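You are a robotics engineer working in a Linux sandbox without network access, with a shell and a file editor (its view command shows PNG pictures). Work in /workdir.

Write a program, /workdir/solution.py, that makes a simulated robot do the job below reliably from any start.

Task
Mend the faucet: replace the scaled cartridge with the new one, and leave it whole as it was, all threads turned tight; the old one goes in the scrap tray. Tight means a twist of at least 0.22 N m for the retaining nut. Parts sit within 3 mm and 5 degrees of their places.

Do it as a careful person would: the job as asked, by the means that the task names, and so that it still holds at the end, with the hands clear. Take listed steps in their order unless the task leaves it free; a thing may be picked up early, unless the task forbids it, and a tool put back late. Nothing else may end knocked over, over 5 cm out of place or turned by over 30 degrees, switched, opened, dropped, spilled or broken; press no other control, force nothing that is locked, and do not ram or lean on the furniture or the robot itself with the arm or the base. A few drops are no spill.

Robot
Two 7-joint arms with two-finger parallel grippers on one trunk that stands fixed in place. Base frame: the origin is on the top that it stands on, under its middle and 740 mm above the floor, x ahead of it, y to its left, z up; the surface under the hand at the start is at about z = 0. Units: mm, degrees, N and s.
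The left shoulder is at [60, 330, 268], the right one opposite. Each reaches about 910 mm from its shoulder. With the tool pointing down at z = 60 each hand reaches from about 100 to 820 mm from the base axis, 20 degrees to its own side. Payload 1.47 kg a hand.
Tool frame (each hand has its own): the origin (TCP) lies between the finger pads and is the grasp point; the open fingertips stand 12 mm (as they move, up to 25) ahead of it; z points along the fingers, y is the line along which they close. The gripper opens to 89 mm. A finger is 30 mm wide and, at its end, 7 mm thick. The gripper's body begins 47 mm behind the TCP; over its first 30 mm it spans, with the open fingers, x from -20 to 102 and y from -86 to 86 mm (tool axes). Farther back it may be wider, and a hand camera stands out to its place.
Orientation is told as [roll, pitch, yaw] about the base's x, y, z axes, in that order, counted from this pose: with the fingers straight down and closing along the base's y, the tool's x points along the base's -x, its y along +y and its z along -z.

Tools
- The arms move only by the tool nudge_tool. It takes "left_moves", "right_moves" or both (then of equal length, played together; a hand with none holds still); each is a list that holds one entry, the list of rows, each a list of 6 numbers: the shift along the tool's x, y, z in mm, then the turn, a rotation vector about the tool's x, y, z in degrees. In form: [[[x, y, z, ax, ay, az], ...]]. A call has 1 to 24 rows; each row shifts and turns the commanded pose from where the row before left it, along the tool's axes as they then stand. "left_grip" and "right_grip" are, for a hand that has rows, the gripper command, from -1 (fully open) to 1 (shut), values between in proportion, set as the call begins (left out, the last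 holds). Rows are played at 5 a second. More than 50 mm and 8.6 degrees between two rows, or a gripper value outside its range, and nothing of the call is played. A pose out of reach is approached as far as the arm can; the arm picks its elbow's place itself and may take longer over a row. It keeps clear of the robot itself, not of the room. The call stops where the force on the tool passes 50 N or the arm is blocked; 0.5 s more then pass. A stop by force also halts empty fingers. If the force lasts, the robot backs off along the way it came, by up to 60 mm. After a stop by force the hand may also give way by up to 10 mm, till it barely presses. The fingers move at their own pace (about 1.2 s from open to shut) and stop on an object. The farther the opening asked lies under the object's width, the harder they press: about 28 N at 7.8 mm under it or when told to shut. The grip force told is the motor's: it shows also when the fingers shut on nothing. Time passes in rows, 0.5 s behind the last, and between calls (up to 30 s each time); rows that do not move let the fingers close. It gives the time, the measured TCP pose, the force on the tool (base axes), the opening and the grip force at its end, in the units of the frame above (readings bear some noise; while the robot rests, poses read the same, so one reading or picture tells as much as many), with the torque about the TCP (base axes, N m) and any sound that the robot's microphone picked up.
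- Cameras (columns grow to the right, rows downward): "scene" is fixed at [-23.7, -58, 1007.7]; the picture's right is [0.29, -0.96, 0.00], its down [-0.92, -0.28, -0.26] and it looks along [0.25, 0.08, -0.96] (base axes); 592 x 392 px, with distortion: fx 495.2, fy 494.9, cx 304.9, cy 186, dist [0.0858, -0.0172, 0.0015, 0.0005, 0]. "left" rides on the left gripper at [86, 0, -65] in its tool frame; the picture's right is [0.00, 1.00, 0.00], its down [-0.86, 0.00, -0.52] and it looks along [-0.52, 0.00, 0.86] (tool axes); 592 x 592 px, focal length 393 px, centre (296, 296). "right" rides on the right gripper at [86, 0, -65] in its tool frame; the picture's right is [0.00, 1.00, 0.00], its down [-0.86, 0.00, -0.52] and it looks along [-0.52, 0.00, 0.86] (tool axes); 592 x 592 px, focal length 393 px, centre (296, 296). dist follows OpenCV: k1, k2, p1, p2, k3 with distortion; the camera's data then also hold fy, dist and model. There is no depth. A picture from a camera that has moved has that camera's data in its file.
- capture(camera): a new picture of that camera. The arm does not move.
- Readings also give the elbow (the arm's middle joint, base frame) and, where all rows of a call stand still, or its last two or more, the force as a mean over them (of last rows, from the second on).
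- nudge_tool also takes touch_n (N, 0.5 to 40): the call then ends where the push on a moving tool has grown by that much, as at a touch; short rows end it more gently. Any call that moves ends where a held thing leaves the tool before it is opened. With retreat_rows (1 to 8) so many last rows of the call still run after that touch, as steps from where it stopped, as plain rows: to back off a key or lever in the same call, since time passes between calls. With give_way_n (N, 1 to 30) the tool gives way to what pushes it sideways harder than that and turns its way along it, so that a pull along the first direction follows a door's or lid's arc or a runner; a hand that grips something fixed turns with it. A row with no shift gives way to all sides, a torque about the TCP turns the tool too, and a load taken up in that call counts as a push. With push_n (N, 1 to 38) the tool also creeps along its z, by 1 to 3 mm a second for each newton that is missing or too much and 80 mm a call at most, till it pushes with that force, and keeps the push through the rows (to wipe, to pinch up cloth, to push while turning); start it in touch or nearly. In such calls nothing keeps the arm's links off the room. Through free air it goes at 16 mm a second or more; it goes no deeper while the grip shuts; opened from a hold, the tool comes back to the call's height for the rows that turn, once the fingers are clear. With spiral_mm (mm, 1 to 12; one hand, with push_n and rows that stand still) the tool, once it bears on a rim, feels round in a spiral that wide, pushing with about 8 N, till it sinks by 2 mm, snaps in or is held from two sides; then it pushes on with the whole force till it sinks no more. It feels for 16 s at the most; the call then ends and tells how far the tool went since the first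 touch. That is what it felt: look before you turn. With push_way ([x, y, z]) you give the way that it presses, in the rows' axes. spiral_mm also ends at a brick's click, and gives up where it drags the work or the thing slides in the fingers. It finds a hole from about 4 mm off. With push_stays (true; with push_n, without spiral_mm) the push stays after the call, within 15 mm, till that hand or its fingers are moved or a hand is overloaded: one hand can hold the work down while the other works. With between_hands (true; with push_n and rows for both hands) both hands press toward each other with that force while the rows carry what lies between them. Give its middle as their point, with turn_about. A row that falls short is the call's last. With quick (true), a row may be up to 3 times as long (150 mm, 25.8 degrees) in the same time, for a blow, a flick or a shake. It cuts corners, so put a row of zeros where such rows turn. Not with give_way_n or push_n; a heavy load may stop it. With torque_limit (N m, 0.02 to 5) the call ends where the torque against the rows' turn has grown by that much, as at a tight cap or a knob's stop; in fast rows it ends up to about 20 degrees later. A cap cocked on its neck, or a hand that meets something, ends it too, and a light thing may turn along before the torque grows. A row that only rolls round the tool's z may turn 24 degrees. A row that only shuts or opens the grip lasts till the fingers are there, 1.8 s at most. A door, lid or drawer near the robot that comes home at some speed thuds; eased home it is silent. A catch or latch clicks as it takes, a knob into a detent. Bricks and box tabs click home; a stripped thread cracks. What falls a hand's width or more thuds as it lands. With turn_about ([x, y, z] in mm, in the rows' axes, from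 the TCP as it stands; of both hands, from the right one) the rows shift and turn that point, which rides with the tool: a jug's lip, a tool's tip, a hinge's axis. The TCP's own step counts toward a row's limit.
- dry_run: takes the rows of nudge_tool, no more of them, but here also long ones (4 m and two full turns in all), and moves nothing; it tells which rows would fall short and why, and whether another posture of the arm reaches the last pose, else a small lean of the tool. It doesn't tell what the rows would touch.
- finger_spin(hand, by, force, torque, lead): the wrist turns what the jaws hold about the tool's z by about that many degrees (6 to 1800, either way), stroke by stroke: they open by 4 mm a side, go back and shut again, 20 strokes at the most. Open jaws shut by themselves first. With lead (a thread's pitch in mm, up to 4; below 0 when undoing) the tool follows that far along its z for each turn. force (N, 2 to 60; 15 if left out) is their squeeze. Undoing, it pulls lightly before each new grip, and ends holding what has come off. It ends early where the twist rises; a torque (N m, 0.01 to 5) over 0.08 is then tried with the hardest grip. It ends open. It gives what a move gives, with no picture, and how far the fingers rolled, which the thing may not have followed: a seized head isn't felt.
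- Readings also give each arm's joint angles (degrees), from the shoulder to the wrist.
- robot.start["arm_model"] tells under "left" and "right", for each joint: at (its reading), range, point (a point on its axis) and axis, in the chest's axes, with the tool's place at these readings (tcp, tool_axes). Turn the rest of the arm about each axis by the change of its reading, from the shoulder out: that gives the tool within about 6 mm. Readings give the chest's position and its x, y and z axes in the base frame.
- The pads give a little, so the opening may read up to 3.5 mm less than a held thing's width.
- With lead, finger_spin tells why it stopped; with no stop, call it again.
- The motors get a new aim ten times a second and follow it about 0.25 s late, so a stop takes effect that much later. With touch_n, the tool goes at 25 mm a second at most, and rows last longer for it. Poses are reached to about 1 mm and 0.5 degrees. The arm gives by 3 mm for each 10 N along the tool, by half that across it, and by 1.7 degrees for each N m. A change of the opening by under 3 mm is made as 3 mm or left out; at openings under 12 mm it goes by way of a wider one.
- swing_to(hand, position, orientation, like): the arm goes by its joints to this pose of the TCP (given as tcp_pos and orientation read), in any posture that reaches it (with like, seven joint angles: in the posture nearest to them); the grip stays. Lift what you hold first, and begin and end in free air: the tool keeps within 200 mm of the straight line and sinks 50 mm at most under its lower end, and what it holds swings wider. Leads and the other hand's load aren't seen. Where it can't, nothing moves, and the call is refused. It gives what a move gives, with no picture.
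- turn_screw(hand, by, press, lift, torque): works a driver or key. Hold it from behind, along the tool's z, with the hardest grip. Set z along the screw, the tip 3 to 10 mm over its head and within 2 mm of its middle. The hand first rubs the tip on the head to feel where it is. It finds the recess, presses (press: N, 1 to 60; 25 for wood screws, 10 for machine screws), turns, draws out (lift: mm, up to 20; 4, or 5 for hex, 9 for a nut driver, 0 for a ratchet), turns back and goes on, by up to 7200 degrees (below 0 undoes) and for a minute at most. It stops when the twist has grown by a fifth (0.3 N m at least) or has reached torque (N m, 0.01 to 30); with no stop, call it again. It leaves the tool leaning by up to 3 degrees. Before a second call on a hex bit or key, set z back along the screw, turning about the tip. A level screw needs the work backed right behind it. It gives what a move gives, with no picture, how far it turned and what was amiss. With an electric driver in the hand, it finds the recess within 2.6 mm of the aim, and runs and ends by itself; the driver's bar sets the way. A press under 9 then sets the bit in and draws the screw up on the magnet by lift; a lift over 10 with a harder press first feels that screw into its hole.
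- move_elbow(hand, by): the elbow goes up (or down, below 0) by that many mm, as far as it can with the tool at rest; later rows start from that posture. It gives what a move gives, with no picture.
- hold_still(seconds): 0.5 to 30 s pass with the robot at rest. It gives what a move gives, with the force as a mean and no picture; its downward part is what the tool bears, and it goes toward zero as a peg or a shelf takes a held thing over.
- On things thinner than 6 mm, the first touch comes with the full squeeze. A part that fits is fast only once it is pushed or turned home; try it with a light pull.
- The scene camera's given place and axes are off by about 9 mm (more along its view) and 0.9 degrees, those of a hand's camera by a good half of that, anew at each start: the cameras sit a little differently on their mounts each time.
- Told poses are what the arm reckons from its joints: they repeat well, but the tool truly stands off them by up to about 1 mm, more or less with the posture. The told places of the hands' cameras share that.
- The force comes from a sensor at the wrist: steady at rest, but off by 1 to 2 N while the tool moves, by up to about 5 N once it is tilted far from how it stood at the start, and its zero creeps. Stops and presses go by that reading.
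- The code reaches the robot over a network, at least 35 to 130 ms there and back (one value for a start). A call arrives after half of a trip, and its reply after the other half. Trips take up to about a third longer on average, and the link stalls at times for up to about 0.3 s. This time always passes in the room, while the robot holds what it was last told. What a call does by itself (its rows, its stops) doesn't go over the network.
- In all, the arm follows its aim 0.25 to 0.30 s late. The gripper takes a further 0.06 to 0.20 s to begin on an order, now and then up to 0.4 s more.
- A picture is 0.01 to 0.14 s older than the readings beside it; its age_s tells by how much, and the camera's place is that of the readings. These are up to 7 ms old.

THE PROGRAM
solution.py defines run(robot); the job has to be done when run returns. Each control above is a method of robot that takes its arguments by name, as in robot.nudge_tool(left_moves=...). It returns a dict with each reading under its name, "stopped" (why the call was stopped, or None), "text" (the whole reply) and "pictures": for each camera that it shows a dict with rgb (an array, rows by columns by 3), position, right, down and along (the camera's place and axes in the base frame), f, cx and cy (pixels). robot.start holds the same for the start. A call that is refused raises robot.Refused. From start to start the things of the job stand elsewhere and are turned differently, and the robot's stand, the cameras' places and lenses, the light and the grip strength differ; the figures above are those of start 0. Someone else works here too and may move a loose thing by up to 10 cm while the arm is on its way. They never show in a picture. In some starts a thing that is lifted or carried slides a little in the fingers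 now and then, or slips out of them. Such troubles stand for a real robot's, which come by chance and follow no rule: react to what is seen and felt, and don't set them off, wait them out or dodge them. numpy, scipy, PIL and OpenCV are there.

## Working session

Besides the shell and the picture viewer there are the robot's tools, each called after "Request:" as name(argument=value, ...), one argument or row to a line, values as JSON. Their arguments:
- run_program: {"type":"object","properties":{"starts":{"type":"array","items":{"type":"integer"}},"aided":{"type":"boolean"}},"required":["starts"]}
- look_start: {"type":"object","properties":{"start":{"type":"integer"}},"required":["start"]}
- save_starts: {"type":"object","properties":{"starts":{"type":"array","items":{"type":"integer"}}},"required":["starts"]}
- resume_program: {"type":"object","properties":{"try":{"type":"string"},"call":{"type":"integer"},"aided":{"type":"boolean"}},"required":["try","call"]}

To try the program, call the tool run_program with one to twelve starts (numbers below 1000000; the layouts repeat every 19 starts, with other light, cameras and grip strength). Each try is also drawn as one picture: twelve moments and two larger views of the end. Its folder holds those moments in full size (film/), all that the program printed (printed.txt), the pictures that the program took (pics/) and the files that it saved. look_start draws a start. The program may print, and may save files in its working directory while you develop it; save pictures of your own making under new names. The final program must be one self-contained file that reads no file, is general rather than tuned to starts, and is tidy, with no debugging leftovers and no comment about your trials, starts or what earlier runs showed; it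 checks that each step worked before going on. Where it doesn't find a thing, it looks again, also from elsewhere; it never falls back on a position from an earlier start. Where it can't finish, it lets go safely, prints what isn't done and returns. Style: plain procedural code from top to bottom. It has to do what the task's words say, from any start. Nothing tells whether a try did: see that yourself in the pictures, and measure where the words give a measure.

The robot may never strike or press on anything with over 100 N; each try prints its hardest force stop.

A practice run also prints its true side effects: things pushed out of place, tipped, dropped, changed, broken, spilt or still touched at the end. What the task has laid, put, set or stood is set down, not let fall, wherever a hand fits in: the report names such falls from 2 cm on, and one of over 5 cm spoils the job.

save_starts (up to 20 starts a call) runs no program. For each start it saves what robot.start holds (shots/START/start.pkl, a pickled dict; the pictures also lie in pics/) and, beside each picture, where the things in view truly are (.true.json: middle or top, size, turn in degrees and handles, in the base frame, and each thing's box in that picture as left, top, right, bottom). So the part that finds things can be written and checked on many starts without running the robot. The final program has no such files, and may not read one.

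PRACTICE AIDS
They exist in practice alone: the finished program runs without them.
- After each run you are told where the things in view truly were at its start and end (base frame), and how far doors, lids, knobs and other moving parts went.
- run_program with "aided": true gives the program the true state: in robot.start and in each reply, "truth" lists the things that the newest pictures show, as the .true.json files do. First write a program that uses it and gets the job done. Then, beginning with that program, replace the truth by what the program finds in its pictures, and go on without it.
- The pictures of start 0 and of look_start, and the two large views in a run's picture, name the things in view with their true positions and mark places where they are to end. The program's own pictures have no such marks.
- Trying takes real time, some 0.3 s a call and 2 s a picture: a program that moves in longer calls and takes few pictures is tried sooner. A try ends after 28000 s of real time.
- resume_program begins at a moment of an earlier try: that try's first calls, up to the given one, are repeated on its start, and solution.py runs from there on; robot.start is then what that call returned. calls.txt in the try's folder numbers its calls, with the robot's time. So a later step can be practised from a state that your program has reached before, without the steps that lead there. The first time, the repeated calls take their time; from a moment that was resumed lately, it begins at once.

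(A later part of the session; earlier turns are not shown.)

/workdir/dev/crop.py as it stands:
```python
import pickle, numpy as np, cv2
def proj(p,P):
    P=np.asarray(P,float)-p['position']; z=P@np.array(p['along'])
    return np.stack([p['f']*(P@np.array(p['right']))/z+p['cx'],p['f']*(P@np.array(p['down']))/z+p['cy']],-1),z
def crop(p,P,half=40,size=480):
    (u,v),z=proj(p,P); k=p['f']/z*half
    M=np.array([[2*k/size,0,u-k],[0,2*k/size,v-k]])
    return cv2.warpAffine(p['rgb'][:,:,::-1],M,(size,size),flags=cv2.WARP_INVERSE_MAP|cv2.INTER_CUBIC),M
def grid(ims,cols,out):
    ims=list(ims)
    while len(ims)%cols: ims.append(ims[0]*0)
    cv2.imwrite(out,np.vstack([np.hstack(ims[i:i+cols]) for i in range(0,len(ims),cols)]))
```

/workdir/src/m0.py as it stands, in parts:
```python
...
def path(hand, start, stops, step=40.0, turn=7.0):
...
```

Request:
run_program(
  starts=[1,3,4,5,7,8,11,12,13,14,17,21],
  aided=true,
)

```text
start 1: the program ran to its end; ended at 36 s after 26 calls; force stops 0; side effects: none; picture: runs/019_start1/film.png
truly, at the start (base frame, mm): cartridge middle [18.0, 143.0, 37.0], turned 105.0 degrees; dome cover middle [203.0, 100.0, 97.0], turned -70.0 degrees; faucet lever middle [214.0, 68.0, 119.0], turned -70.0 degrees; faucet scrap top [216.0, -139.0, 4.0], turned -115.0 degrees; leaflet middle [501.0, 62.0, 133.0], turned -100.0 degrees; scrap tray middle [216.0, -139.0, 13.0], turned -115.0 degrees
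truly, at the end (base frame, mm): cartridge middle [18.0, 143.0, 37.0], turned 105.0 degrees; dome cover middle [203.0, 100.0, 97.0], turned -70.0 degrees; faucet lever middle [214.0, 68.0, 119.0], turned -70.0 degrees; faucet scrap top [216.0, -139.0, 4.0], turned -115.0 degrees; scrap tray middle [216.0, -139.0, 13.0], turned -115.0 degrees; leaflet middle [501.0, 62.0, 133.0], turned -100.0 degrees
park right t 2.4 p [255.8, -159.0, 599.5] err [ 0.2 -0.2 -0.5] o [0.1, -0.1, -48.7] F [0.1, 0.0, 0.2] T [0.0, 0.02, -0.01] w 88.8 q [30, -15, 7, 65, 2, 130, -93] elb [  33. -338.  564.]
view left t 6.3 p [259.7, 109.8, 450.1] err [-0.3 -0.2  0.1] o [0.0, 30.9, 42.2] F [0.0, 0.1, -0.1] T [-0.04, 0.02, 0.0] w 88.8 q [60, -30, -24, 110, 19, 102, -95] elb [ 25. 432. 545.]
view left t 9.3 p [259.7, 109.8, 449.9] err [-0.3 -0.2 -0.1] o [0.0, 30.9, 132.4] F [0.2, -0.3, -0.3] T [0.01, 0.03, 0.0] w 88.8 q [22, -58, 11, 133, 18, 74, -17] elb [-148.  405.  467.]
view left t 12.3 p [259.8, 109.8, 450.6] err [-0.2 -0.2  0.6] o [0.0, 31.1, -137.9] F [0.2, -0.2, 0.2] T [0.01, 0.05, 0.02] w 88.8 q [-22, -61, 44, 111, 13, 99, 57] elb [-147.  210.  445.]
park left t 14.2 p [300.0, 230.7, 600.9] err [-0.6 -0.9  0.9] o [0.2, 0.0, -112.3] F [-0.4, -0.6, 0.0] T [0.05, -0.03, 0.0] w 88.8 q [-39, -21, 33, 63, 16, 133, 71] elb [ 28. 268. 557.]
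view right t 16.5 p [259.9, -109.7, 450.3] err [-0.1  0.3  0.3] o [-0.2, 31.0, -42.4] F [-0.1, -0.1, 0.3] T [0.0, -0.03, -0.02] w 88.8 q [31, -26, -6, 109, 28, 107, -106] elb [  -8. -376.  554.]
view right t 19.5 p [260.1, -109.7, 449.5] err [ 0.1  0.3 -0.5] o [-0.2, 31.0, -132.3] F [0.1, -0.3, 0.3] T [0.02, 0.03, 0.02] w 88.8 q [1, -62, 18, 132, 33, 82, -31] elb [-177. -319.  448.]
view right t 22.5 p [260.0, -109.4, 449.2] err [ 0.   0.6 -0.8] o [0.2, 31.2, 137.7] F [0.1, 0.5, 0.0] T [-0.06, 0.03, -0.04] w 88.8 q [-37, -73, 41, 110, 24, 105, 43] elb [-134. -140.  391.]
park right t 24.2 p [255.6, -158.6, 599.9] err [-0.   0.2 -0.1] o [-0.3, 0.4, 131.1] F [0.2, -0.3, 0.1] T [0.07, 0.03, 0.0] w 88.8 q [-48, -30, 38, 62, 28, 138, 56] elb [  11. -227.  543.]
cal left t 28.1 p [202.8, 100.1, 189.8] err [-0.2  0.1 -0.2] o [0.0, 0.1, -138.3] F [-0.3, 0.1, -0.1] T [-0.02, -0.04, -0.01] w 88.8 q [-13, -75, 54, 152, 51, 92, 51] elb [-198.  228.  375.]
cal left t 30.7 p [203.0, 100.0, 190.2] err [0.  0.  0.2] o [0.1, -0.1, 154.5] F [0.1, -0.2, -0.3] T [0.03, 0.03, -0.01] w 88.8 q [-1, -62, 49, 154, 42, 81, -7] elb [-181.  284.  436.]
cal left t 33.3 p [203.4, 99.9, 190.7] err [ 0.4 -0.1  0.7] o [0.2, 0.1, 88.5] F [-0.1, 0.1, -0.2] T [-0.01, 0.0, -0.01] w 88.8 q [12, -51, 40, 155, 32, 72, -62] elb [-144.  341.  484.]
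cal left t 35.8 p [202.7, 99.5, 190.2] err [-0.3 -0.5  0.2] o [0.0, 0.0, 21.7] F [0.0, 0.0, -0.3] T [0.0, -0.01, -0.01] w 88.8 q [27, -44, 28, 156, 21, 66, -119] elb [-102.  387.  511.]

start 3: the program crashed; ended at 14 s after 11 calls; force stops 0; side effects: none; picture: runs/019_start3/film.png
truly, at the start (base frame, mm): cartridge middle [83.0, -133.0, 37.0], turned -65.0 degrees; dome cover middle [285.0, -210.0, 97.0], turned -25.0 degrees; faucet lever middle [315.0, -224.0, 119.0], turned -25.0 degrees; faucet scrap top [372.0, -443.0, 4.0], turned -9.0 degrees; leaflet middle [605.0, -35.0, 133.0], turned -41.0 degrees; scrap tray middle [372.0, -443.0, 13.0], turned -9.0 degrees
truly, at the end (base frame, mm): cartridge middle [83.0, -133.0, 37.0], turned -65.0 degrees; dome cover middle [285.0, -210.0, 97.0], turned -25.0 degrees; faucet lever middle [315.0, -224.0, 119.0], turned -25.0 degrees; faucet scrap top [372.0, -443.0, 4.0], turned -9.0 degrees
park right t 2.2 p [273.6, -476.6, 600.1] err [-0.7  0.6  0.1] o [-0.1, 0.1, 55.6] F [0.1, 0.4, -0.1] T [-0.05, 0.03, 0.0] w 88.8 q [-45, -15, 7, 64, 2, 131, 87] elb [  45. -306.  564.]
view left t 5.5 p [259.3, 110.1, 450.1] err [-0.7  0.1  0.1] o [0.0, 31.1, 42.2] F [0.2, -0.1, 0.4] T [0.03, 0.01, 0.0] w 88.8 q [28, -26, -4, 109, 28, 108, -107] elb [-11. 371. 554.]
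view left t 8.5 p [260.1, 109.8, 449.7] err [ 0.1 -0.2 -0.3] o [-0.2, 31.0, 132.2] F [-0.4, 0.9, -1.5] T [-0.2, -0.11, -0.03] w 88.8 q [-1, -63, 18, 132, 34, 83, -32] elb [-178.  310.  445.]
view left t 11.3 p [260.3, 110.2, 449.9] err [ 0.3  0.2 -0.1] o [0.2, 31.1, -137.7] F [0.5, 0.9, 0.1] T [-0.12, 0.05, -0.03] w 88.8 q [-37, -73, 40, 110, 24, 105, 43] elb [-135.  141.  391.]
park left t 13.1 p [235.2, 138.5, 599.9] err [-0.8 -0.1 -0.1] o [0.3, 0.4, -137.6] F [-0.5, -0.1, 0.1] T [0.01, -0.05, 0.0] w 88.8 q [-44, -31, 38, 62, 29, 139, 54] elb [  1. 227. 541.]
Traceback (most recent call last):
  File "solution.py", line 123, in run
    play(h,path(h,aim[h],[(v,bearing(v[:2]-shoulder[h])+q,31)],45,8.4)); show(h,'view')
    ~~~~^^^^^^^^^^^^^^^^^^^^^^^^^^^^^^^^^^^^^^^^^^^^^^^^^^^^^^^^^^^^^^^
  File "solution.py", line 78, in play
    reading.update(robot.nudge_tool(**{hand + '_moves': [rows_through(aim[hand], part)]}, **options))
                   ~~~~~~~~~~~~~~~~^^^^^^^^^^^^^^^^^^^^^^^^^^^^^^^^^^^^^^^^^^^^^^^^^^^^^^^^^^^^^^^^^
Refused: row 3 steps farther than a row can; nothing moved

start 4: the program crashed; ended at 14 s after 11 calls; force stops 0; side effects: none; picture: runs/019_start4/film.png
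truly, at the start (base frame, mm): cartridge middle [147.0, 125.0, 37.0], turned 109.0 degrees; dome cover middle [253.0, -150.0, 97.0], turned -70.0 degrees; faucet lever middle [264.0, -181.0, 119.0], turned -70.0 degrees; faucet scrap top [191.0, -440.0, 4.0], turned -106.0 degrees; leaflet middle [472.0, -172.0, 133.0], turned -86.0 degrees; scrap tray middle [191.0, -440.0, 13.0], turned -106.0 degrees
truly, at the end (base frame, mm): cartridge middle [147.0, 125.0, 37.0], turned 109.0 degrees; dome cover middle [253.0, -150.0, 97.0], turned -70.0 degrees; faucet lever middle [264.0, -181.0, 119.0], turned -70.0 degrees; faucet scrap top [191.0, -440.0, 4.0], turned -106.0 degrees
park right t 2.5 p [282.7, -463.5, 599.9] err [-0.3  0.2 -0.1] o [0.0, 0.0, 59.0] F [0.1, 0.0, -0.3] T [0.02, -0.01, -0.01] w 88.7 q [-46, -15, 9, 64, 3, 131, 86] elb [  47. -304.  564.]
view left t 5.3 p [259.8, 109.9, 450.0] err [-0.2 -0.1  0. ] o [0.2, 31.0, 42.5] F [-0.6, -0.6, -0.2] T [0.08, -0.07, -0.04] w 88.7 q [33, -26, -7, 109, 27, 107, -105] elb [ -6. 381. 554.]
view left t 8.2 p [260.5, 109.7, 450.2] err [ 0.5 -0.3  0.2] o [0.1, 31.1, 132.5] F [0.6, -0.7, 0.2] T [0.09, 0.08, -0.02] w 88.7 q [3, -62, 17, 132, 32, 81, -30] elb [-175.  327.  451.]
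view left t 11.2 p [259.7, 110.5, 449.9] err [-0.3  0.5 -0.1] o [0.1, 30.8, -137.7] F [0.5, 0.5, -0.4] T [-0.05, 0.05, -0.01] w 88.7 q [-36, -73, 40, 110, 24, 105, 43] elb [-135.  143.  393.]
park left t 13.0 p [211.7, 118.8, 600.1] err [-0.5 -0.4  0.1] o [0.3, 0.3, -144.3] F [-0.7, -0.2, -0.1] T [0.02, -0.06, -0.01] w 88.7 q [-41, -32, 38, 61, 31, 140, 52] elb [ -8. 227. 539.]
Traceback (most recent call last):
  File "solution.py", line 123, in run
    play(h,path(h,aim[h],[(v,bearing(v[:2]-shoulder[h])+q,31)],45,8.4)); show(h,'view')
    ~~~~^^^^^^^^^^^^^^^^^^^^^^^^^^^^^^^^^^^^^^^^^^^^^^^^^^^^^^^^^^^^^^^
  File "solution.py", line 78, in play
    reading.update(robot.nudge_tool(**{hand + '_moves': [rows_through(aim[hand], part)]}, **options))
                   ~~~~~~~~~~~~~~~~^^^^^^^^^^^^^^^^^^^^^^^^^^^^^^^^^^^^^^^^^^^^^^^^^^^^^^^^^^^^^^^^^
Refused: row 4 steps farther than a row can; nothing moved

start 5: the program crashed; ended at 4 s after 3 calls; force stops 0; side effects: none; picture: runs/019_start5/film.png
truly, at the start (base frame, mm): cartridge middle [213.0, 253.0, 37.0], turned 46.0 degrees; dome cover middle [203.0, 100.0, 97.0], turned -70.0 degrees; faucet lever middle [214.0, 68.0, 119.0], turned -70.0 degrees; faucet scrap top [138.0, -85.0, 4.0], turned -93.0 degrees; leaflet middle [505.0, 179.0, 133.0], turned -101.0 degrees; scrap tray middle [138.0, -85.0, 13.0], turned -93.0 degrees
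truly, at the end (base frame, mm): cartridge middle [213.0, 253.0, 37.0], turned 46.0 degrees; dome cover middle [203.0, 100.0, 97.0], turned -70.0 degrees; faucet lever middle [214.0, 68.0, 119.0], turned -70.0 degrees; faucet scrap top [138.0, -85.0, 4.0], turned -93.0 degrees; leaflet middle [505.0, 179.0, 133.0], turned -101.0 degrees
park right t 2.4 p [255.2, -159.4, 600.2] err [-0.7 -0.3  0.2] o [0.3, -0.2, -48.7] F [0.0, 0.0, 0.6] T [0.0, 0.01, 0.0] w 88.8 q [30, -16, 7, 65, 2, 130, -93] elb [  32. -338.  564.]
Traceback (most recent call last):
  File "solution.py", line 123, in run
    play(h,path(h,aim[h],[(v,bearing(v[:2]-shoulder[h])+q,31)],45,8.4)); show(h,'view')
    ~~~~^^^^^^^^^^^^^^^^^^^^^^^^^^^^^^^^^^^^^^^^^^^^^^^^^^^^^^^^^^^^^^^
  File "solution.py", line 78, in play
    reading.update(robot.nudge_tool(**{hand + '_moves': [rows_through(aim[hand], part)]}, **options))
                   ~~~~~~~~~~~~~~~~^^^^^^^^^^^^^^^^^^^^^^^^^^^^^^^^^^^^^^^^^^^^^^^^^^^^^^^^^^^^^^^^^
Refused: row 9 steps farther than a row can; nothing moved

start 7: the program crashed; ended at 15 s after 11 calls; force stops 0; side effects: none; picture: runs/019_start7/film.png
truly, at the start (base frame, mm): cartridge middle [96.0, -53.0, 37.0], turned 73.0 degrees; dome cover middle [214.0, -139.0, 97.0], turned -25.0 degrees; faucet lever middle [245.0, -153.0, 119.0], turned -25.0 degrees; faucet scrap top [377.0, -358.0, 4.0], turned -30.0 degrees; leaflet middle [443.0, -47.0, 133.0], turned -61.0 degrees; scrap tray middle [377.0, -358.0, 13.0], turned -30.0 degrees
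truly, at the end (base frame, mm): cartridge middle [96.0, -53.0, 37.0], turned 73.0 degrees; dome cover middle [214.0, -139.0, 97.0], turned -25.0 degrees; faucet lever middle [245.0, -153.0, 119.0], turned -25.0 degrees; faucet scrap top [377.0, -358.0, 4.0], turned -30.0 degrees
park right t 2.5 p [287.0, -456.4, 599.8] err [-0.3 -0.1 -0.2] o [-0.1, 0.3, 61.0] F [0.1, -0.2, -0.3] T [0.03, 0.02, 0.0] w 88.9 q [-42, -15, 8, 64, 2, 131, 87] elb [  44. -306.  564.]
view left t 5.5 p [259.5, 109.5, 449.5] err [-0.5 -0.5 -0.5] o [0.1, 31.2, 42.2] F [0.5, 0.1, 0.2] T [0.01, 0.02, -0.03] w 88.9 q [41, -27, -12, 110, 25, 105, -103] elb [  2. 396. 552.]
view left t 8.6 p [260.1, 110.2, 449.4] err [ 0.1  0.2 -0.6] o [0.2, 31.0, 132.4] F [-0.1, -0.3, -0.3] T [0.02, -0.05, 0.03] w 88.9 q [10, -60, 15, 133, 27, 78, -26] elb [-168.  356.  457.]
view left t 11.6 p [259.9, 110.0, 450.1] err [-0.1  0.   0.1] o [0.5, 31.2, -137.5] F [-0.5, -0.1, 0.1] T [0.0, -0.07, -0.04] w 88.9 q [-32, -69, 42, 110, 21, 102, 48] elb [-143.  163.  408.]
park left t 13.5 p [201.1, 112.0, 599.5] err [ 0.1  0.4 -0.5] o [0.2, 0.3, -147.3] F [0.1, 0.0, 0.1] T [0.0, 0.0, -0.01] w 88.9 q [-34, -30, 38, 62, 29, 139, 55] elb [-15. 239. 542.]
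Traceback (most recent call last):
  File "solution.py", line 123, in run
    play(h,path(h,aim[h],[(v,bearing(v[:2]-shoulder[h])+q,31)],45,8.4)); show(h,'view')
    ~~~~^^^^^^^^^^^^^^^^^^^^^^^^^^^^^^^^^^^^^^^^^^^^^^^^^^^^^^^^^^^^^^^
  File "solution.py", line 78, in play
    reading.update(robot.nudge_tool(**{hand + '_moves': [rows_through(aim[hand], part)]}, **options))
                   ~~~~~~~~~~~~~~~~^^^^^^^^^^^^^^^^^^^^^^^^^^^^^^^^^^^^^^^^^^^^^^^^^^^^^^^^^^^^^^^^^
Refused: row 3 steps farther than a row can; nothing moved

start 8: the program crashed; ended at 25 s after 18 calls; force stops 0; side effects: none; picture: runs/019_start8/film.png
truly, at the start (base frame, mm): cartridge middle [42.0, 103.0, 37.0], turned 54.0 degrees; dome cover middle [214.0, -139.0, 97.0], turned -25.0 degrees; faucet lever middle [245.0, -153.0, 119.0], turned -25.0 degrees; faucet scrap top [353.0, -282.0, 4.0], turned -10.0 degrees; leaflet middle [363.0, 20.0, 133.0], turned -42.0 degrees; scrap tray middle [353.0, -282.0, 13.0], turned -10.0 degrees
truly, at the end (base frame, mm): cartridge middle [42.0, 103.0, 37.0], turned 54.0 degrees; dome cover middle [214.0, -139.0, 97.0], turned -25.0 degrees; faucet lever middle [245.0, -153.0, 119.0], turned -25.0 degrees; faucet scrap top [353.0, -282.0, 4.0], turned -10.0 degrees
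 -0.02, 0.01] w 88.8 q [-34, -16, 13, 64, 5, 131, 84] elb [  41. -303.  564.]
view left t 6.3 p [259.1, 110.0, 449.8] err [-0.9 -0.  -0.2] o [-0.1, 31.2, 42.3] F [0.5, 0.3, -0.1] T [-0.03, 0.07, 0.0] w 88.8 q [21, -26, 1, 109, 30, 109, -109] elb [-17. 359. 554.]
view left t 9.1 p [260.2, 110.0, 449.8] err [ 0.2  0.  -0.2] o [0.1, 31.2, 132.5] F [0.4, -0.2, -0.3] T [-0.01, 0.03, -0.02] w 88.8 q [-6, -64, 19, 131, 37, 85, -35] elb [-180.  290.  439.]
view left t 12.0 p [259.7, 109.5, 449.8] err [-0.3 -0.5 -0.2] o [0.0, 30.9, -137.9] F [-0.6, -0.1, -0.5] T [0.03, -0.1, -0.04] w 88.8 q [-37, -73, 40, 110, 25, 105, 43] elb [-134.  141.  391.]
park left t 13.7 p [255.9, 159.3, 600.2] err [-0.2  0.   0.2] o [0.0, 0.2, -131.1] F [0.2, -0.2, -0.4] T [0.02, 0.03, 0.0] w 88.8 q [-49, -29, 38, 61, 28, 139, 56] elb [ 13. 228. 544.]
view right t 16.8 p [258.7, -110.4, 449.1] err [-1.3 -0.4 -0.9] o [0.2, 31.3, 137.8] F [-0.1, 0.0, -0.1] T [0.0, -0.02, 0.0] w 88.8 q [-9, -51, 43, 111, 4, 98, 68] elb [-136. -262.  481.]
view right t 19.7 p [258.7, -109.8, 449.8] err [-1.3  0.2 -0.2] o [0.3, 31.1, -132.0] F [-0.2, 0.3, 0.0] T [-0.03, -0.01, -0.02] w 88.8 q [38, -57, 5, 134, 7, 72, -7] elb [-113. -459.  473.]
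view right t 22.5 p [258.9, -110.1, 449.9] err [-1.1 -0.1 -0.1] o [0.3, 30.9, -42.3] F [0.0, 0.3, 0.2] T [-0.06, 0.0, 0.02] w 88.8 q [80, -38, -35, 111, 10, 98, -85] elb [  66. -477.  527.]
park right t 25.2 p [312.8, -386.1, 599.8] err [-1.1 -0.2 -0.2] o [0.3, 0.3, -102.7] F [0.3, -0.2, 0.0] T [0.01, 0.04, 0.0] w 88.8 q [57, -24, -35, 64, -18, 134, -67] elb [  42. -411.  554.]
Traceback (most recent call last):
  File "solution.py", line 128, in run
    play(h,path(h,aim[h],[(np.r_[F,380],a+100*q0,0)],45,8.4))
    ~~~~^^^^^^^^^^^^^^^^^^^^^^^^^^^^^^^^^^^^^^^^^^^^^^^^^^^^^
  File "solution.py", line 78, in play
    reading.update(robot.nudge_tool(**{hand + '_moves': [rows_through(aim[hand], part)]}, **options))
                   ~~~~~~~~~~~~~~~~^^^^^^^^^^^^^^^^^^^^^^^^^^^^^^^^^^^^^^^^^^^^^^^^^^^^^^^^^^^^^^^^^
Refused: row 4 steps farther than a row can; nothing moved

start 11: the program crashed; ended at 15 s after 11 calls; force stops 0; side effects: none; picture: runs/019_start11/film.png
truly, at the start (base frame, mm): cartridge middle [79.0, 70.0, 37.0], turned 79.0 degrees; dome cover middle [214.0, -139.0, 97.0], turned -25.0 degrees; faucet lever middle [245.0, -153.0, 119.0], turned -25.0 degrees; faucet scrap top [397.0, -349.0, 4.0], turned -18.0 degrees; leaflet middle [367.0, 31.0, 133.0], turned -44.0 degrees; scrap tray middle [397.0, -349.0, 13.0], turned -18.0 degrees
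truly, at the end (base frame, mm): cartridge middle [79.0, 70.0, 37.0], turned 79.0 degrees; dome cover middle [214.0, -139.0, 97.0], turned -25.0 degrees; faucet lever middle [245.0, -153.0, 119.0], turned -25.0 degrees; faucet scrap top [397.0, -349.0, 4.0], turned -18.0 degrees
park right t 2.8 p [308.9, -404.6, 599.7] err [-0.1  0.2 -0.3] o [0.0, 0.1, 73.5] F [0.2, -0.1, 0.0] T [0.01, 0.01, 0.0] w 88.8 q [-40, -16, 14, 64, 5, 131, 84] elb [  44. -300.  564.]
view left t 6.3 p [259.1, 109.6, 449.0] err [-0.9 -0.4 -1. ] o [0.0, 30.7, 42.4] F [0.3, 0.2, 0.2] T [0.02, 0.04, -0.02] w 88.8 q [20, -26, 2, 109, 30, 109, -109] elb [-18. 357. 554.]
view left t 9.2 p [259.8, 109.6, 449.9] err [-0.2 -0.4 -0.1] o [0.0, 30.8, 132.4] F [0.4, 0.0, 0.1] T [-0.03, 0.03, 0.0] w 88.8 q [-6, -64, 20, 131, 38, 86, -35] elb [-179.  285.  439.]
view left t 12.1 p [260.2, 110.0, 449.7] err [ 0.2  0.  -0.3] o [0.4, 31.0, -137.4] F [0.0, 0.0, -0.3] T [-0.01, -0.03, 0.02] w 88.8 q [-36, -73, 41, 110, 24, 105, 44] elb [-136.  144.  394.]
park left t 13.7 p [259.5, 162.7, 600.1] err [-0.  -0.6  0.1] o [0.3, 0.0, -130.0] F [0.2, -0.1, -0.1] T [0.03, 0.02, 0.0] w 88.8 q [-48, -29, 38, 62, 27, 138, 57] elb [ 13. 230. 544.]
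Traceback (most recent call last):
  File "solution.py", line 123, in run
    play(h,path(h,aim[h],[(v,bearing(v[:2]-shoulder[h])+q,31)],45,8.4)); show(h,'view')
    ~~~~^^^^^^^^^^^^^^^^^^^^^^^^^^^^^^^^^^^^^^^^^^^^^^^^^^^^^^^^^^^^^^^
  File "solution.py", line 78, in play
    reading.update(robot.nudge_tool(**{hand + '_moves': [rows_through(aim[hand], part)]}, **options))
                   ~~~~~~~~~~~~~~~~^^^^^^^^^^^^^^^^^^^^^^^^^^^^^^^^^^^^^^^^^^^^^^^^^^^^^^^^^^^^^^^^^
Refused: row 3 steps farther than a row can; nothing moved

start 12: the program ran to its end; ended at 37 s after 26 calls; force stops 0; side effects: none; picture: runs/019_start12/film.png
truly, at the start (base frame, mm): cartridge middle [234.0, 259.0, 37.0], turned 58.0 degrees; dome cover middle [203.0, 100.0, 97.0], turned -70.0 degrees; faucet lever middle [214.0, 68.0, 119.0], turned -70.0 degrees; faucet scrap top [222.0, -186.0, 4.0], turned -121.0 degrees; leaflet middle [552.0, 48.0, 133.0], turned -86.0 degrees; scrap tray middle [222.0, -186.0, 13.0], turned -121.0 degrees
truly, at the end (base frame, mm): cartridge middle [234.0, 259.0, 37.0], turned 58.0 degrees; dome cover middle [203.0, 100.0, 97.0], turned -70.0 degrees; faucet lever middle [214.0, 68.0, 119.0], turned -70.0 degrees; faucet scrap top [222.0, -186.0, 4.0], turned -121.0 degrees; scrap tray middle [222.0, -186.0, 13.0], turned -121.0 degrees; leaflet middle [552.0, 48.0, 133.0], turned -86.0 degrees
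park right t 2.6 p [266.9, -173.2, 600.1] err [-0.2 -0.3  0.1] o [0.1, 0.1, -52.7] F [0.3, 0.2, 0.0] T [-0.04, 0.04, 0.0] w 89.0 q [23, -16, 9, 64, 3, 131, -94] elb [  31. -333.  564.]
view left t 7.4 p [260.3, 110.2, 450.1] err [0.3 0.2 0.1] o [0.1, 31.0, 42.3] F [0.0, 0.0, -0.1] T [0.01, 0.03, 0.0] w 89.0 q [52, -29, -20, 110, 22, 103, -98] elb [ 15. 418. 549.]
view left t 10.4 p [260.5, 110.2, 449.9] err [ 0.5  0.2 -0.1] o [0.1, 31.0, 132.4] F [0.1, 0.0, 0.2] T [0.01, 0.0, -0.05] w 89.0 q [18, -59, 12, 133, 22, 76, -20] elb [-157.  387.  464.]
view left t 13.3 p [260.1, 109.9, 449.9] err [ 0.1 -0.1 -0.1] o [0.0, 30.9, -137.6] F [-0.2, 0.1, 0.2] T [-0.05, -0.05, -0.01] w 89.0 q [-26, -64, 43, 110, 16, 101, 53] elb [-146.  190.  431.]
park left t 15.6 p [319.5, 306.5, 600.6] err [ 0.6 -0.1  0.6] o [0.0, -0.1, -95.0] F [-0.4, 0.2, 0.2] T [-0.02, -0.04, 0.0] w 89.0 q [-50, -19, 31, 63, 14, 133, 74] elb [ 45. 271. 559.]
view right t 18.0 p [260.0, -109.8, 449.9] err [ 0.   0.2 -0.1] o [-0.1, 30.9, -42.4] F [0.2, 0.0, -0.5] T [0.03, 0.04, 0.01] w 89.0 q [25, -26, -2, 109, 29, 108, -108] elb [ -13. -366.  554.]
view right t 20.9 p [259.9, -109.7, 449.6] err [-0.1  0.3 -0.4] o [-0.2, 30.9, -132.3] F [-0.2, 0.2, -0.1] T [-0.02, -0.03, 0.0] w 89.0 q [-4, -64, 19, 131, 36, 85, -34] elb [-178. -297.  443.]
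view right t 23.8 p [259.9, -110.0, 449.7] err [-0.1  0.  -0.3] o [0.0, 31.0, 137.9] F [-0.3, 0.4, -0.3] T [-0.07, -0.06, 0.0] w 89.0 q [-37, -73, 40, 110, 25, 105, 42] elb [-134. -140.  390.]
park right t 25.4 p [267.1, -172.3, 600.7] err [-0.   0.6  0.7] o [-0.1, 0.3, 127.5] F [-0.1, 0.2, -0.2] T [-0.01, -0.02, 0.0] w 89.0 q [-51, -29, 39, 61, 27, 138, 57] elb [  19. -228.  545.]
cal left t 29.6 p [203.1, 100.4, 190.0] err [0.1 0.4 0. ] o [-0.1, -0.1, -138.1] F [-0.1, 0.0, 0.0] T [0.01, -0.01, 0.0] w 89.0 q [-17, -80, 54, 151, 54, 97, 48] elb [-198.  205.  348.]
cal left t 32.1 p [203.3, 99.5, 189.9] err [ 0.3 -0.5 -0.1] o [0.0, -0.3, 154.7] F [-0.2, 0.2, -0.1] T [-0.02, -0.02, -0.01] w 89.0 q [-7, -67, 52, 153, 46, 85, -11] elb [-190.  259.  413.]
cal left t 34.6 p [203.2, 100.1, 189.9] err [ 0.2  0.1 -0.1] o [0.2, 0.0, 88.7] F [0.0, 0.1, 0.1] T [0.0, 0.01, 0.0] w 89.0 q [6, -55, 44, 154, 37, 75, -67] elb [-162.  317.  466.]
cal left t 37.0 p [202.9, 100.1, 190.4] err [-0.1  0.1  0.4] o [0.1, 0.2, 21.9] F [-0.1, -0.1, 0.0] T [0.0, -0.01, 0.0] w 89.0 q [21, -46, 33, 156, 25, 68, -123] elb [-120.  369.  502.]

start 13: the program ran to its end; ended at 37 s after 26 calls; force stops 0; side effects: none; picture: runs/019_start13/film.png
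truly, at the start (base frame, mm): cartridge middle [186.0, 151.0, 37.0], turned -98.0 degrees; dome cover middle [253.0, -50.0, 97.0], turned -70.0 degrees; faucet lever middle [264.0, -82.0, 119.0], turned -70.0 degrees; faucet scrap top [290.0, -281.0, 4.0], turned -76.0 degrees; leaflet middle [544.0, -121.0, 133.0], turned -75.0 degrees; scrap tray middle [290.0, -281.0, 13.0], turned -76.0 degrees
truly, at the end (base frame, mm): cartridge middle [186.0, 151.0, 37.0], turned -98.0 degrees; dome cover middle [253.0, -50.0, 97.0], turned -70.0 degrees; faucet lever middle [264.0, -82.0, 119.0], turned -70.0 degrees; faucet scrap top [290.0, -281.0, 4.0], turned -76.0 degrees; scrap tray middle [290.0, -281.0, 13.0], turned -76.0 degrees; leaflet middle [544.0, -121.0, 133.0], turned -75.0 degrees
park right t 3.0 p [315.6, -285.4, 599.8] err [-0.5 -0.5 -0.2] o [0.0, -0.1, -79.9] F [0.0, 0.0, 0.0] T [0.0, -0.02, 0.0] w 88.9 q [51, -18, -24, 64, -10, 132, -79] elb [  50. -376.  562.]
view left t 6.7 p [259.2, 110.4, 449.9] err [-0.8  0.4 -0.1] o [0.2, 30.9, 42.7] F [-0.2, 0.1, -0.1] T [-0.02, -0.02, 0.02] w 88.9 q [35, -27, -8, 109, 26, 107, -104] elb [ -6. 384. 553.]
view left t 9.6 p [259.9, 109.9, 449.7] err [-0.1 -0.1 -0.3] o [-0.2, 30.9, 132.3] F [0.0, 0.0, -0.3] T [-0.02, -0.01, 0.0] w 88.9 q [5, -61, 17, 132, 30, 80, -28] elb [-173.  336.  453.]
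view left t 12.5 p [259.6, 109.8, 449.9] err [-0.4 -0.2 -0.1] o [0.1, 31.3, -137.5] F [0.3, 0.8, 0.6] T [-0.13, 0.07, -0.03] w 88.9 q [-36, -73, 41, 110, 24, 105, 44] elb [-136.  144.  393.]
park left t 14.2 p [265.7, 170.5, 599.9] err [-0.4 -1.  -0.1] o [0.2, 0.3, -128.0] F [-0.6, 0.2, -0.1] T [-0.04, -0.08, 0.0] w 88.9 q [-49, -29, 38, 62, 26, 138, 58] elb [ 16. 230. 545.]
view right t 16.8 p [259.9, -110.6, 450.2] err [-0.1 -0.6  0.2] o [-0.1, 30.9, -42.3] F [0.6, -0.8, -0.1] T [0.11, 0.07, -0.02] w 88.9 q [64, -31, -27, 110, 18, 101, -94] elb [  33. -441.  543.]
view right t 19.9 p [260.3, -110.4, 449.8] err [ 0.3 -0.4 -0.2] o [-0.1, 30.9, -132.1] F [0.5, -0.6, 0.8] T [0.03, 0.1, 0.05] w 88.9 q [26, -57, 9, 134, 16, 74, -15] elb [-139. -420.  470.]
view right t 22.9 p [260.3, -110.1, 449.9] err [ 0.3 -0.1 -0.1] o [-0.1, 31.1, 137.7] F [-0.5, 0.0, 0.3] T [0.0, -0.05, 0.02] w 88.9 q [-18, -58, 44, 111, 10, 98, 60] elb [-146. -223.  455.]
park right t 25.4 p [316.4, -285.7, 599.3] err [ 0.3 -0.8 -0.7] o [-0.1, 0.0, 100.2] F [-0.2, -0.4, 0.3] T [0.06, -0.04, -0.01] w 88.9 q [-40, -19, 28, 64, 12, 132, 75] elb [  36. -278.  560.]
cal right t 29.4 p [253.2, -50.8, 190.3] err [ 0.2 -0.8  0.3] o [-0.1, -0.2, 135.4] F [-0.2, -0.1, 0.2] T [0.03, -0.04, 0.0] w 88.9 q [-20, -57, 61, 142, 49, 79, 58] elb [-143. -209.  450.]
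cal right t 31.9 p [253.2, -51.0, 189.8] err [ 0.2 -1.  -0.2] o [-0.1, -0.2, -157.6] F [-0.2, -0.2, 0.4] T [0.03, -0.03, 0.0] w 88.9 q [-9, -44, 56, 143, 38, 70, 1] elb [-112. -258.  500.]
cal right t 34.4 p [252.6, -50.6, 190.0] err [-0.4 -0.6  0. ] o [0.0, 0.0, -91.4] F [-0.1, -0.1, 0.4] T [0.01, -0.02, 0.0] w 88.9 q [5, -34, 46, 145, 26, 63, -56] elb [ -74. -304.  533.]
cal right t 37.0 p [252.8, -50.6, 190.1] err [-0.2 -0.6  0.1] o [0.1, -0.1, -24.3] F [-0.1, -0.2, 0.1] T [0.02, -0.03, 0.0] w 88.9 q [18, -28, 35, 145, 18, 60, -116] elb [ -45. -332.  547.]

start 14: the program crashed; ended at 14 s after 11 calls; force stops 0; side effects: none; picture: runs/019_start14/film.png
truly, at the start (base frame, mm): cartridge middle [134.0, -95.0, 37.0], turned 156.0 degrees; dome cover middle [285.0, -210.0, 97.0], turned -25.0 degrees; faucet lever middle [315.0, -224.0, 119.0], turned -25.0 degrees; faucet scrap top [466.0, -390.0, 4.0], turned -68.0 degrees; leaflet middle [423.0, -35.0, 133.0], turned -38.0 degrees; scrap tray middle [466.0, -390.0, 13.0], turned -68.0 degrees
truly, at the end (base frame, mm): cartridge middle [134.0, -95.0, 37.0], turned 156.0 degrees; dome cover middle [285.0, -210.0, 97.0], turned -25.0 degrees; faucet lever middle [315.0, -224.0, 119.0], turned -25.0 degrees; faucet scrap top [466.0, -390.0, 4.0], turned -68.0 degrees
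park right t 2.4 p [299.4, -430.9, 599.6] err [-0.2  0.1 -0.4] o [-0.1, 0.1, 67.2] F [0.2, -0.2, -0.1] T [0.02, 0.03, 0.0] w 88.7 q [-49, -16, 16, 65, 6, 131, 83] elb [  49. -296.  563.]
view left t 5.8 p [260.1, 110.1, 450.4] err [0.1 0.1 0.4] o [-0.3, 31.2, 42.0] F [-0.5, -0.1, 0.3] T [0.02, -0.06, 0.01] w 88.7 q [18, -26, 3, 109, 31, 110, -110] elb [-18. 353. 554.]
view left t 8.7 p [261.0, 110.3, 449.4] err [ 1.   0.3 -0.6] o [0.2, 31.0, 132.4] F [-0.3, -0.4, -0.2] T [0.03, -0.03, 0.03] w 88.7 q [-8, -65, 20, 131, 39, 87, -37] elb [-180.  278.  437.]
view left t 11.6 p [259.8, 109.6, 450.1] err [-0.2 -0.4  0.1] o [0.3, 31.0, -137.4] F [0.5, 0.4, -0.1] T [-0.05, 0.06, 0.0] w 88.7 q [-36, -72, 41, 110, 24, 105, 44] elb [-136.  145.  394.]
park left t 13.3 p [253.2, 155.3, 599.6] err [ 0.2 -0.5 -0.4] o [0.2, 0.3, -132.4] F [-0.5, -0.1, -0.1] T [-0.01, -0.07, -0.01] w 88.7 q [-47, -29, 38, 62, 27, 138, 56] elb [ 10. 229. 544.]
Traceback (most recent call last):
  File "solution.py", line 123, in run
    play(h,path(h,aim[h],[(v,bearing(v[:2]-shoulder[h])+q,31)],45,8.4)); show(h,'view')
    ~~~~^^^^^^^^^^^^^^^^^^^^^^^^^^^^^^^^^^^^^^^^^^^^^^^^^^^^^^^^^^^^^^^
  File "solution.py", line 78, in play
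    reading.update(robot.nudge_tool(**{hand + '_moves': [rows_through(aim[hand], part)]}, **options))
                   ~~~~~~~~~~~~~~~~^^^^^^^^^^^^^^^^^^^^^^^^^^^^^^^^^^^^^^^^^^^^^^^^^^^^^^^^^^^^^^^^^
Refused: row 4 steps farther than a row can; nothing moved

start 17: the program crashed; ended at 15 s after 11 calls; force stops 0; side effects: none; picture: runs/019_start17/film.png
truly, at the start (base frame, mm): cartridge middle [162.0, -2.0, 37.0], turned -174.0 degrees; dome cover middle [214.0, -139.0, 97.0], turned -25.0 degrees; faucet lever middle [245.0, -153.0, 119.0], turned -25.0 degrees; faucet scrap top [344.0, -264.0, 4.0], turned -37.0 degrees; leaflet middle [471.0, -52.0, 133.0], turned -37.0 degrees; scrap tray middle [344.0, -264.0, 13.0], turned -37.0 degrees
truly, at the end (base frame, mm): cartridge middle [162.0, -2.0, 37.0], turned -174.0 degrees; dome cover middle [214.0, -139.0, 97.0], turned -25.0 degrees; faucet lever middle [245.0, -153.0, 119.0], turned -25.0 degrees; faucet scrap top [344.0, -264.0, 4.0], turned -37.0 degrees
park right t 2.9 p [314.3, -382.3, 600.7] err [-0.5 -0.6  0.7] o [-0.4, 0.1, 78.7] F [0.2, 0.2, -0.6] T [-0.04, 0.03, -0.01] w 88.8 q [-31, -16, 12, 64, 4, 131, 84] elb [  39. -305.  564.]
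view left t 5.7 p [259.2, 110.1, 449.4] err [-0.8  0.1 -0.6] o [-0.2, 30.8, 42.1] F [-0.6, 0.5, 0.2] T [-0.04, -0.08, 0.05] w 88.8 q [34, -27, -7, 110, 27, 106, -105] elb [ -7. 383. 553.]
view left t 8.7 p [260.6, 110.0, 449.4] err [ 0.6  0.  -0.6] o [0.2, 31.1, 132.4] F [0.1, 0.1, -0.5] T [-0.04, -0.01, 0.0] w 88.8 q [4, -62, 17, 132, 32, 81, -30] elb [-175.  329.  451.]
view left t 11.8 p [260.6, 110.5, 449.9] err [ 0.6  0.5 -0.1] o [0.1, 31.0, -137.9] F [0.2, -0.1, 0.0] T [0.04, 0.02, 0.04] w 88.8 q [-36, -73, 41, 110, 24, 105, 43] elb [-136.  144.  394.]
park left t 13.6 p [205.7, 115.3, 599.4] err [-0.4  0.3 -0.6] o [0.3, 0.3, -145.9] F [0.2, 0.3, -0.5] T [-0.03, 0.04, 0.01] w 88.8 q [-40, -32, 38, 61, 31, 140, 52] elb [-12. 228. 538.]
Traceback (most recent call last):
  File "solution.py", line 123, in run
    play(h,path(h,aim[h],[(v,bearing(v[:2]-shoulder[h])+q,31)],45,8.4)); show(h,'view')
    ~~~~^^^^^^^^^^^^^^^^^^^^^^^^^^^^^^^^^^^^^^^^^^^^^^^^^^^^^^^^^^^^^^^
  File "solution.py", line 78, in play
    reading.update(robot.nudge_tool(**{hand + '_moves': [rows_through(aim[hand], part)]}, **options))
                   ~~~~~~~~~~~~~~~~^^^^^^^^^^^^^^^^^^^^^^^^^^^^^^^^^^^^^^^^^^^^^^^^^^^^^^^^^^^^^^^^^
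Refused: row 2 steps farther than a row can; nothing moved

start 21: the program crashed; ended at 4 s after 3 calls; force stops 0; side effects: none; picture: runs/019_start21/film.png
truly, at the start (base frame, mm): cartridge middle [202.0, 329.0, 37.0], turned 22.0 degrees; dome cover middle [285.0, 210.0, 97.0], turned -115.0 degrees; faucet lever middle [271.0, 180.0, 119.0], turned -115.0 degrees; faucet scrap top [68.0, 135.0, 4.0], turned -158.0 degrees; leaflet middle [499.0, 65.0, 133.0], turned -144.0 degrees
truly, at the end (base frame, mm): cartridge middle [202.0, 329.0, 37.0], turned 22.0 degrees; dome cover middle [285.0, 210.0, 97.0], turned -115.0 degrees; faucet lever middle [271.0, 180.0, 119.0], turned -115.0 degrees; faucet scrap top [68.0, 135.0, 4.0], turned -158.0 degrees
park right t 2.5 p [231.5, -135.9, 599.6] err [-0.8 -0.6 -0.4] o [0.2, -0.1, -41.7] F [0.3, 0.3, -0.4] T [-0.04, 0.03, 0.0] w 88.8 q [39, -16, 6, 65, 2, 130, -92] elb [  34. -344.  564.]
Traceback (most recent call last):
  File "solution.py", line 123, in run
    play(h,path(h,aim[h],[(v,bearing(v[:2]-shoulder[h])+q,31)],45,8.4)); show(h,'view')
    ~~~~^^^^^^^^^^^^^^^^^^^^^^^^^^^^^^^^^^^^^^^^^^^^^^^^^^^^^^^^^^^^^^^
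  File "solution.py", line 78, in play
    reading.update(robot.nudge_tool(**{hand + '_moves': [rows_through(aim[hand], part)]}, **options))
                   ~~~~~~~~~~~~~~~~^^^^^^^^^^^^^^^^^^^^^^^^^^^^^^^^^^^^^^^^^^^^^^^^^^^^^^^^^^^^^^^^^
Refused: row 8 steps farther than a row can; nothing moved
```

```bash
cd /workdir; ls runs | tail -13
```

```text
018_start2
019_start1
019_start11
019_start12
019_start13
019_start14
019_start17
019_start21
019_start3
019_start4
019_start5
019_start7
019_start8
```

```bash
cd /workdir; python3 - <<'E'
import pickle,glob,numpy as np,cv2,sys
sys.path.insert(0,'dev')
from crop import *
fs=sorted(glob.glob('runs/019_*/p01_v.pkl'))+sorted(glob.glob('runs/018_*/p05_v.pkl'))+sorted(glob.glob('runs/019_*/p05_v.pkl'))[:2]
ims=[]
for f in fs:
    p=pickle.load(open(f,'rb'))['pic']; rgb=cv2.GaussianBlur(p['rgb'].astype('f4'),(0,0),1)
    w=np.log((rgb[...,0]+10)/(rgb[...,2]+10))
    im=cv2.applyColorMap(np.clip((w+0.2)*255/1.2,0,255).astype('u1'),cv2.COLORMAP_TURBO)
    ims+= [cv2.resize(p['rgb'][:,:,::-1],(240,240),interpolation=cv2.INTER_AREA),cv2.resize(im,(240,240),interpolation=cv2.INTER_AREA)]
grid(ims,8,'/tmp/m.png')
# scatter warm vs brightness
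ims=[]
for f in fs:
    p=pickle.load(open(f,'rb'))['pic']; rgb=cv2.GaussianBlur(p['rgb'].astype('f4'),(0,0),1)
    w=np.log((rgb[...,0]+10)/(rgb[...,2]+10))
    H,_,_=np.histogram2d(w.ravel(),rgb[...,1].ravel(),bins=(240,256),range=((-.3,.9),(0,256)))
    im=cv2.applyColorMap(np.clip(np.log1p(H)*45,0,255).astype('u1')[::-1],cv2.COLORMAP_INFERNO)
    for t in (0,.3,.6): cv2.line(im,(0,int((.9-t)*200)),(256,int((.9-t)*200)),(0,255,0),1)
    ims.append(im)
grid(ims,8,'/tmp/m2.png')
a=cv2.imread('/tmp/m.png');b=cv2.resize(cv2.imread('/tmp/m2.png'),(1920,480));cv2.imwrite('/tmp/m.png',np.vstack([a,b]))
E
```

```text
(no output)
```

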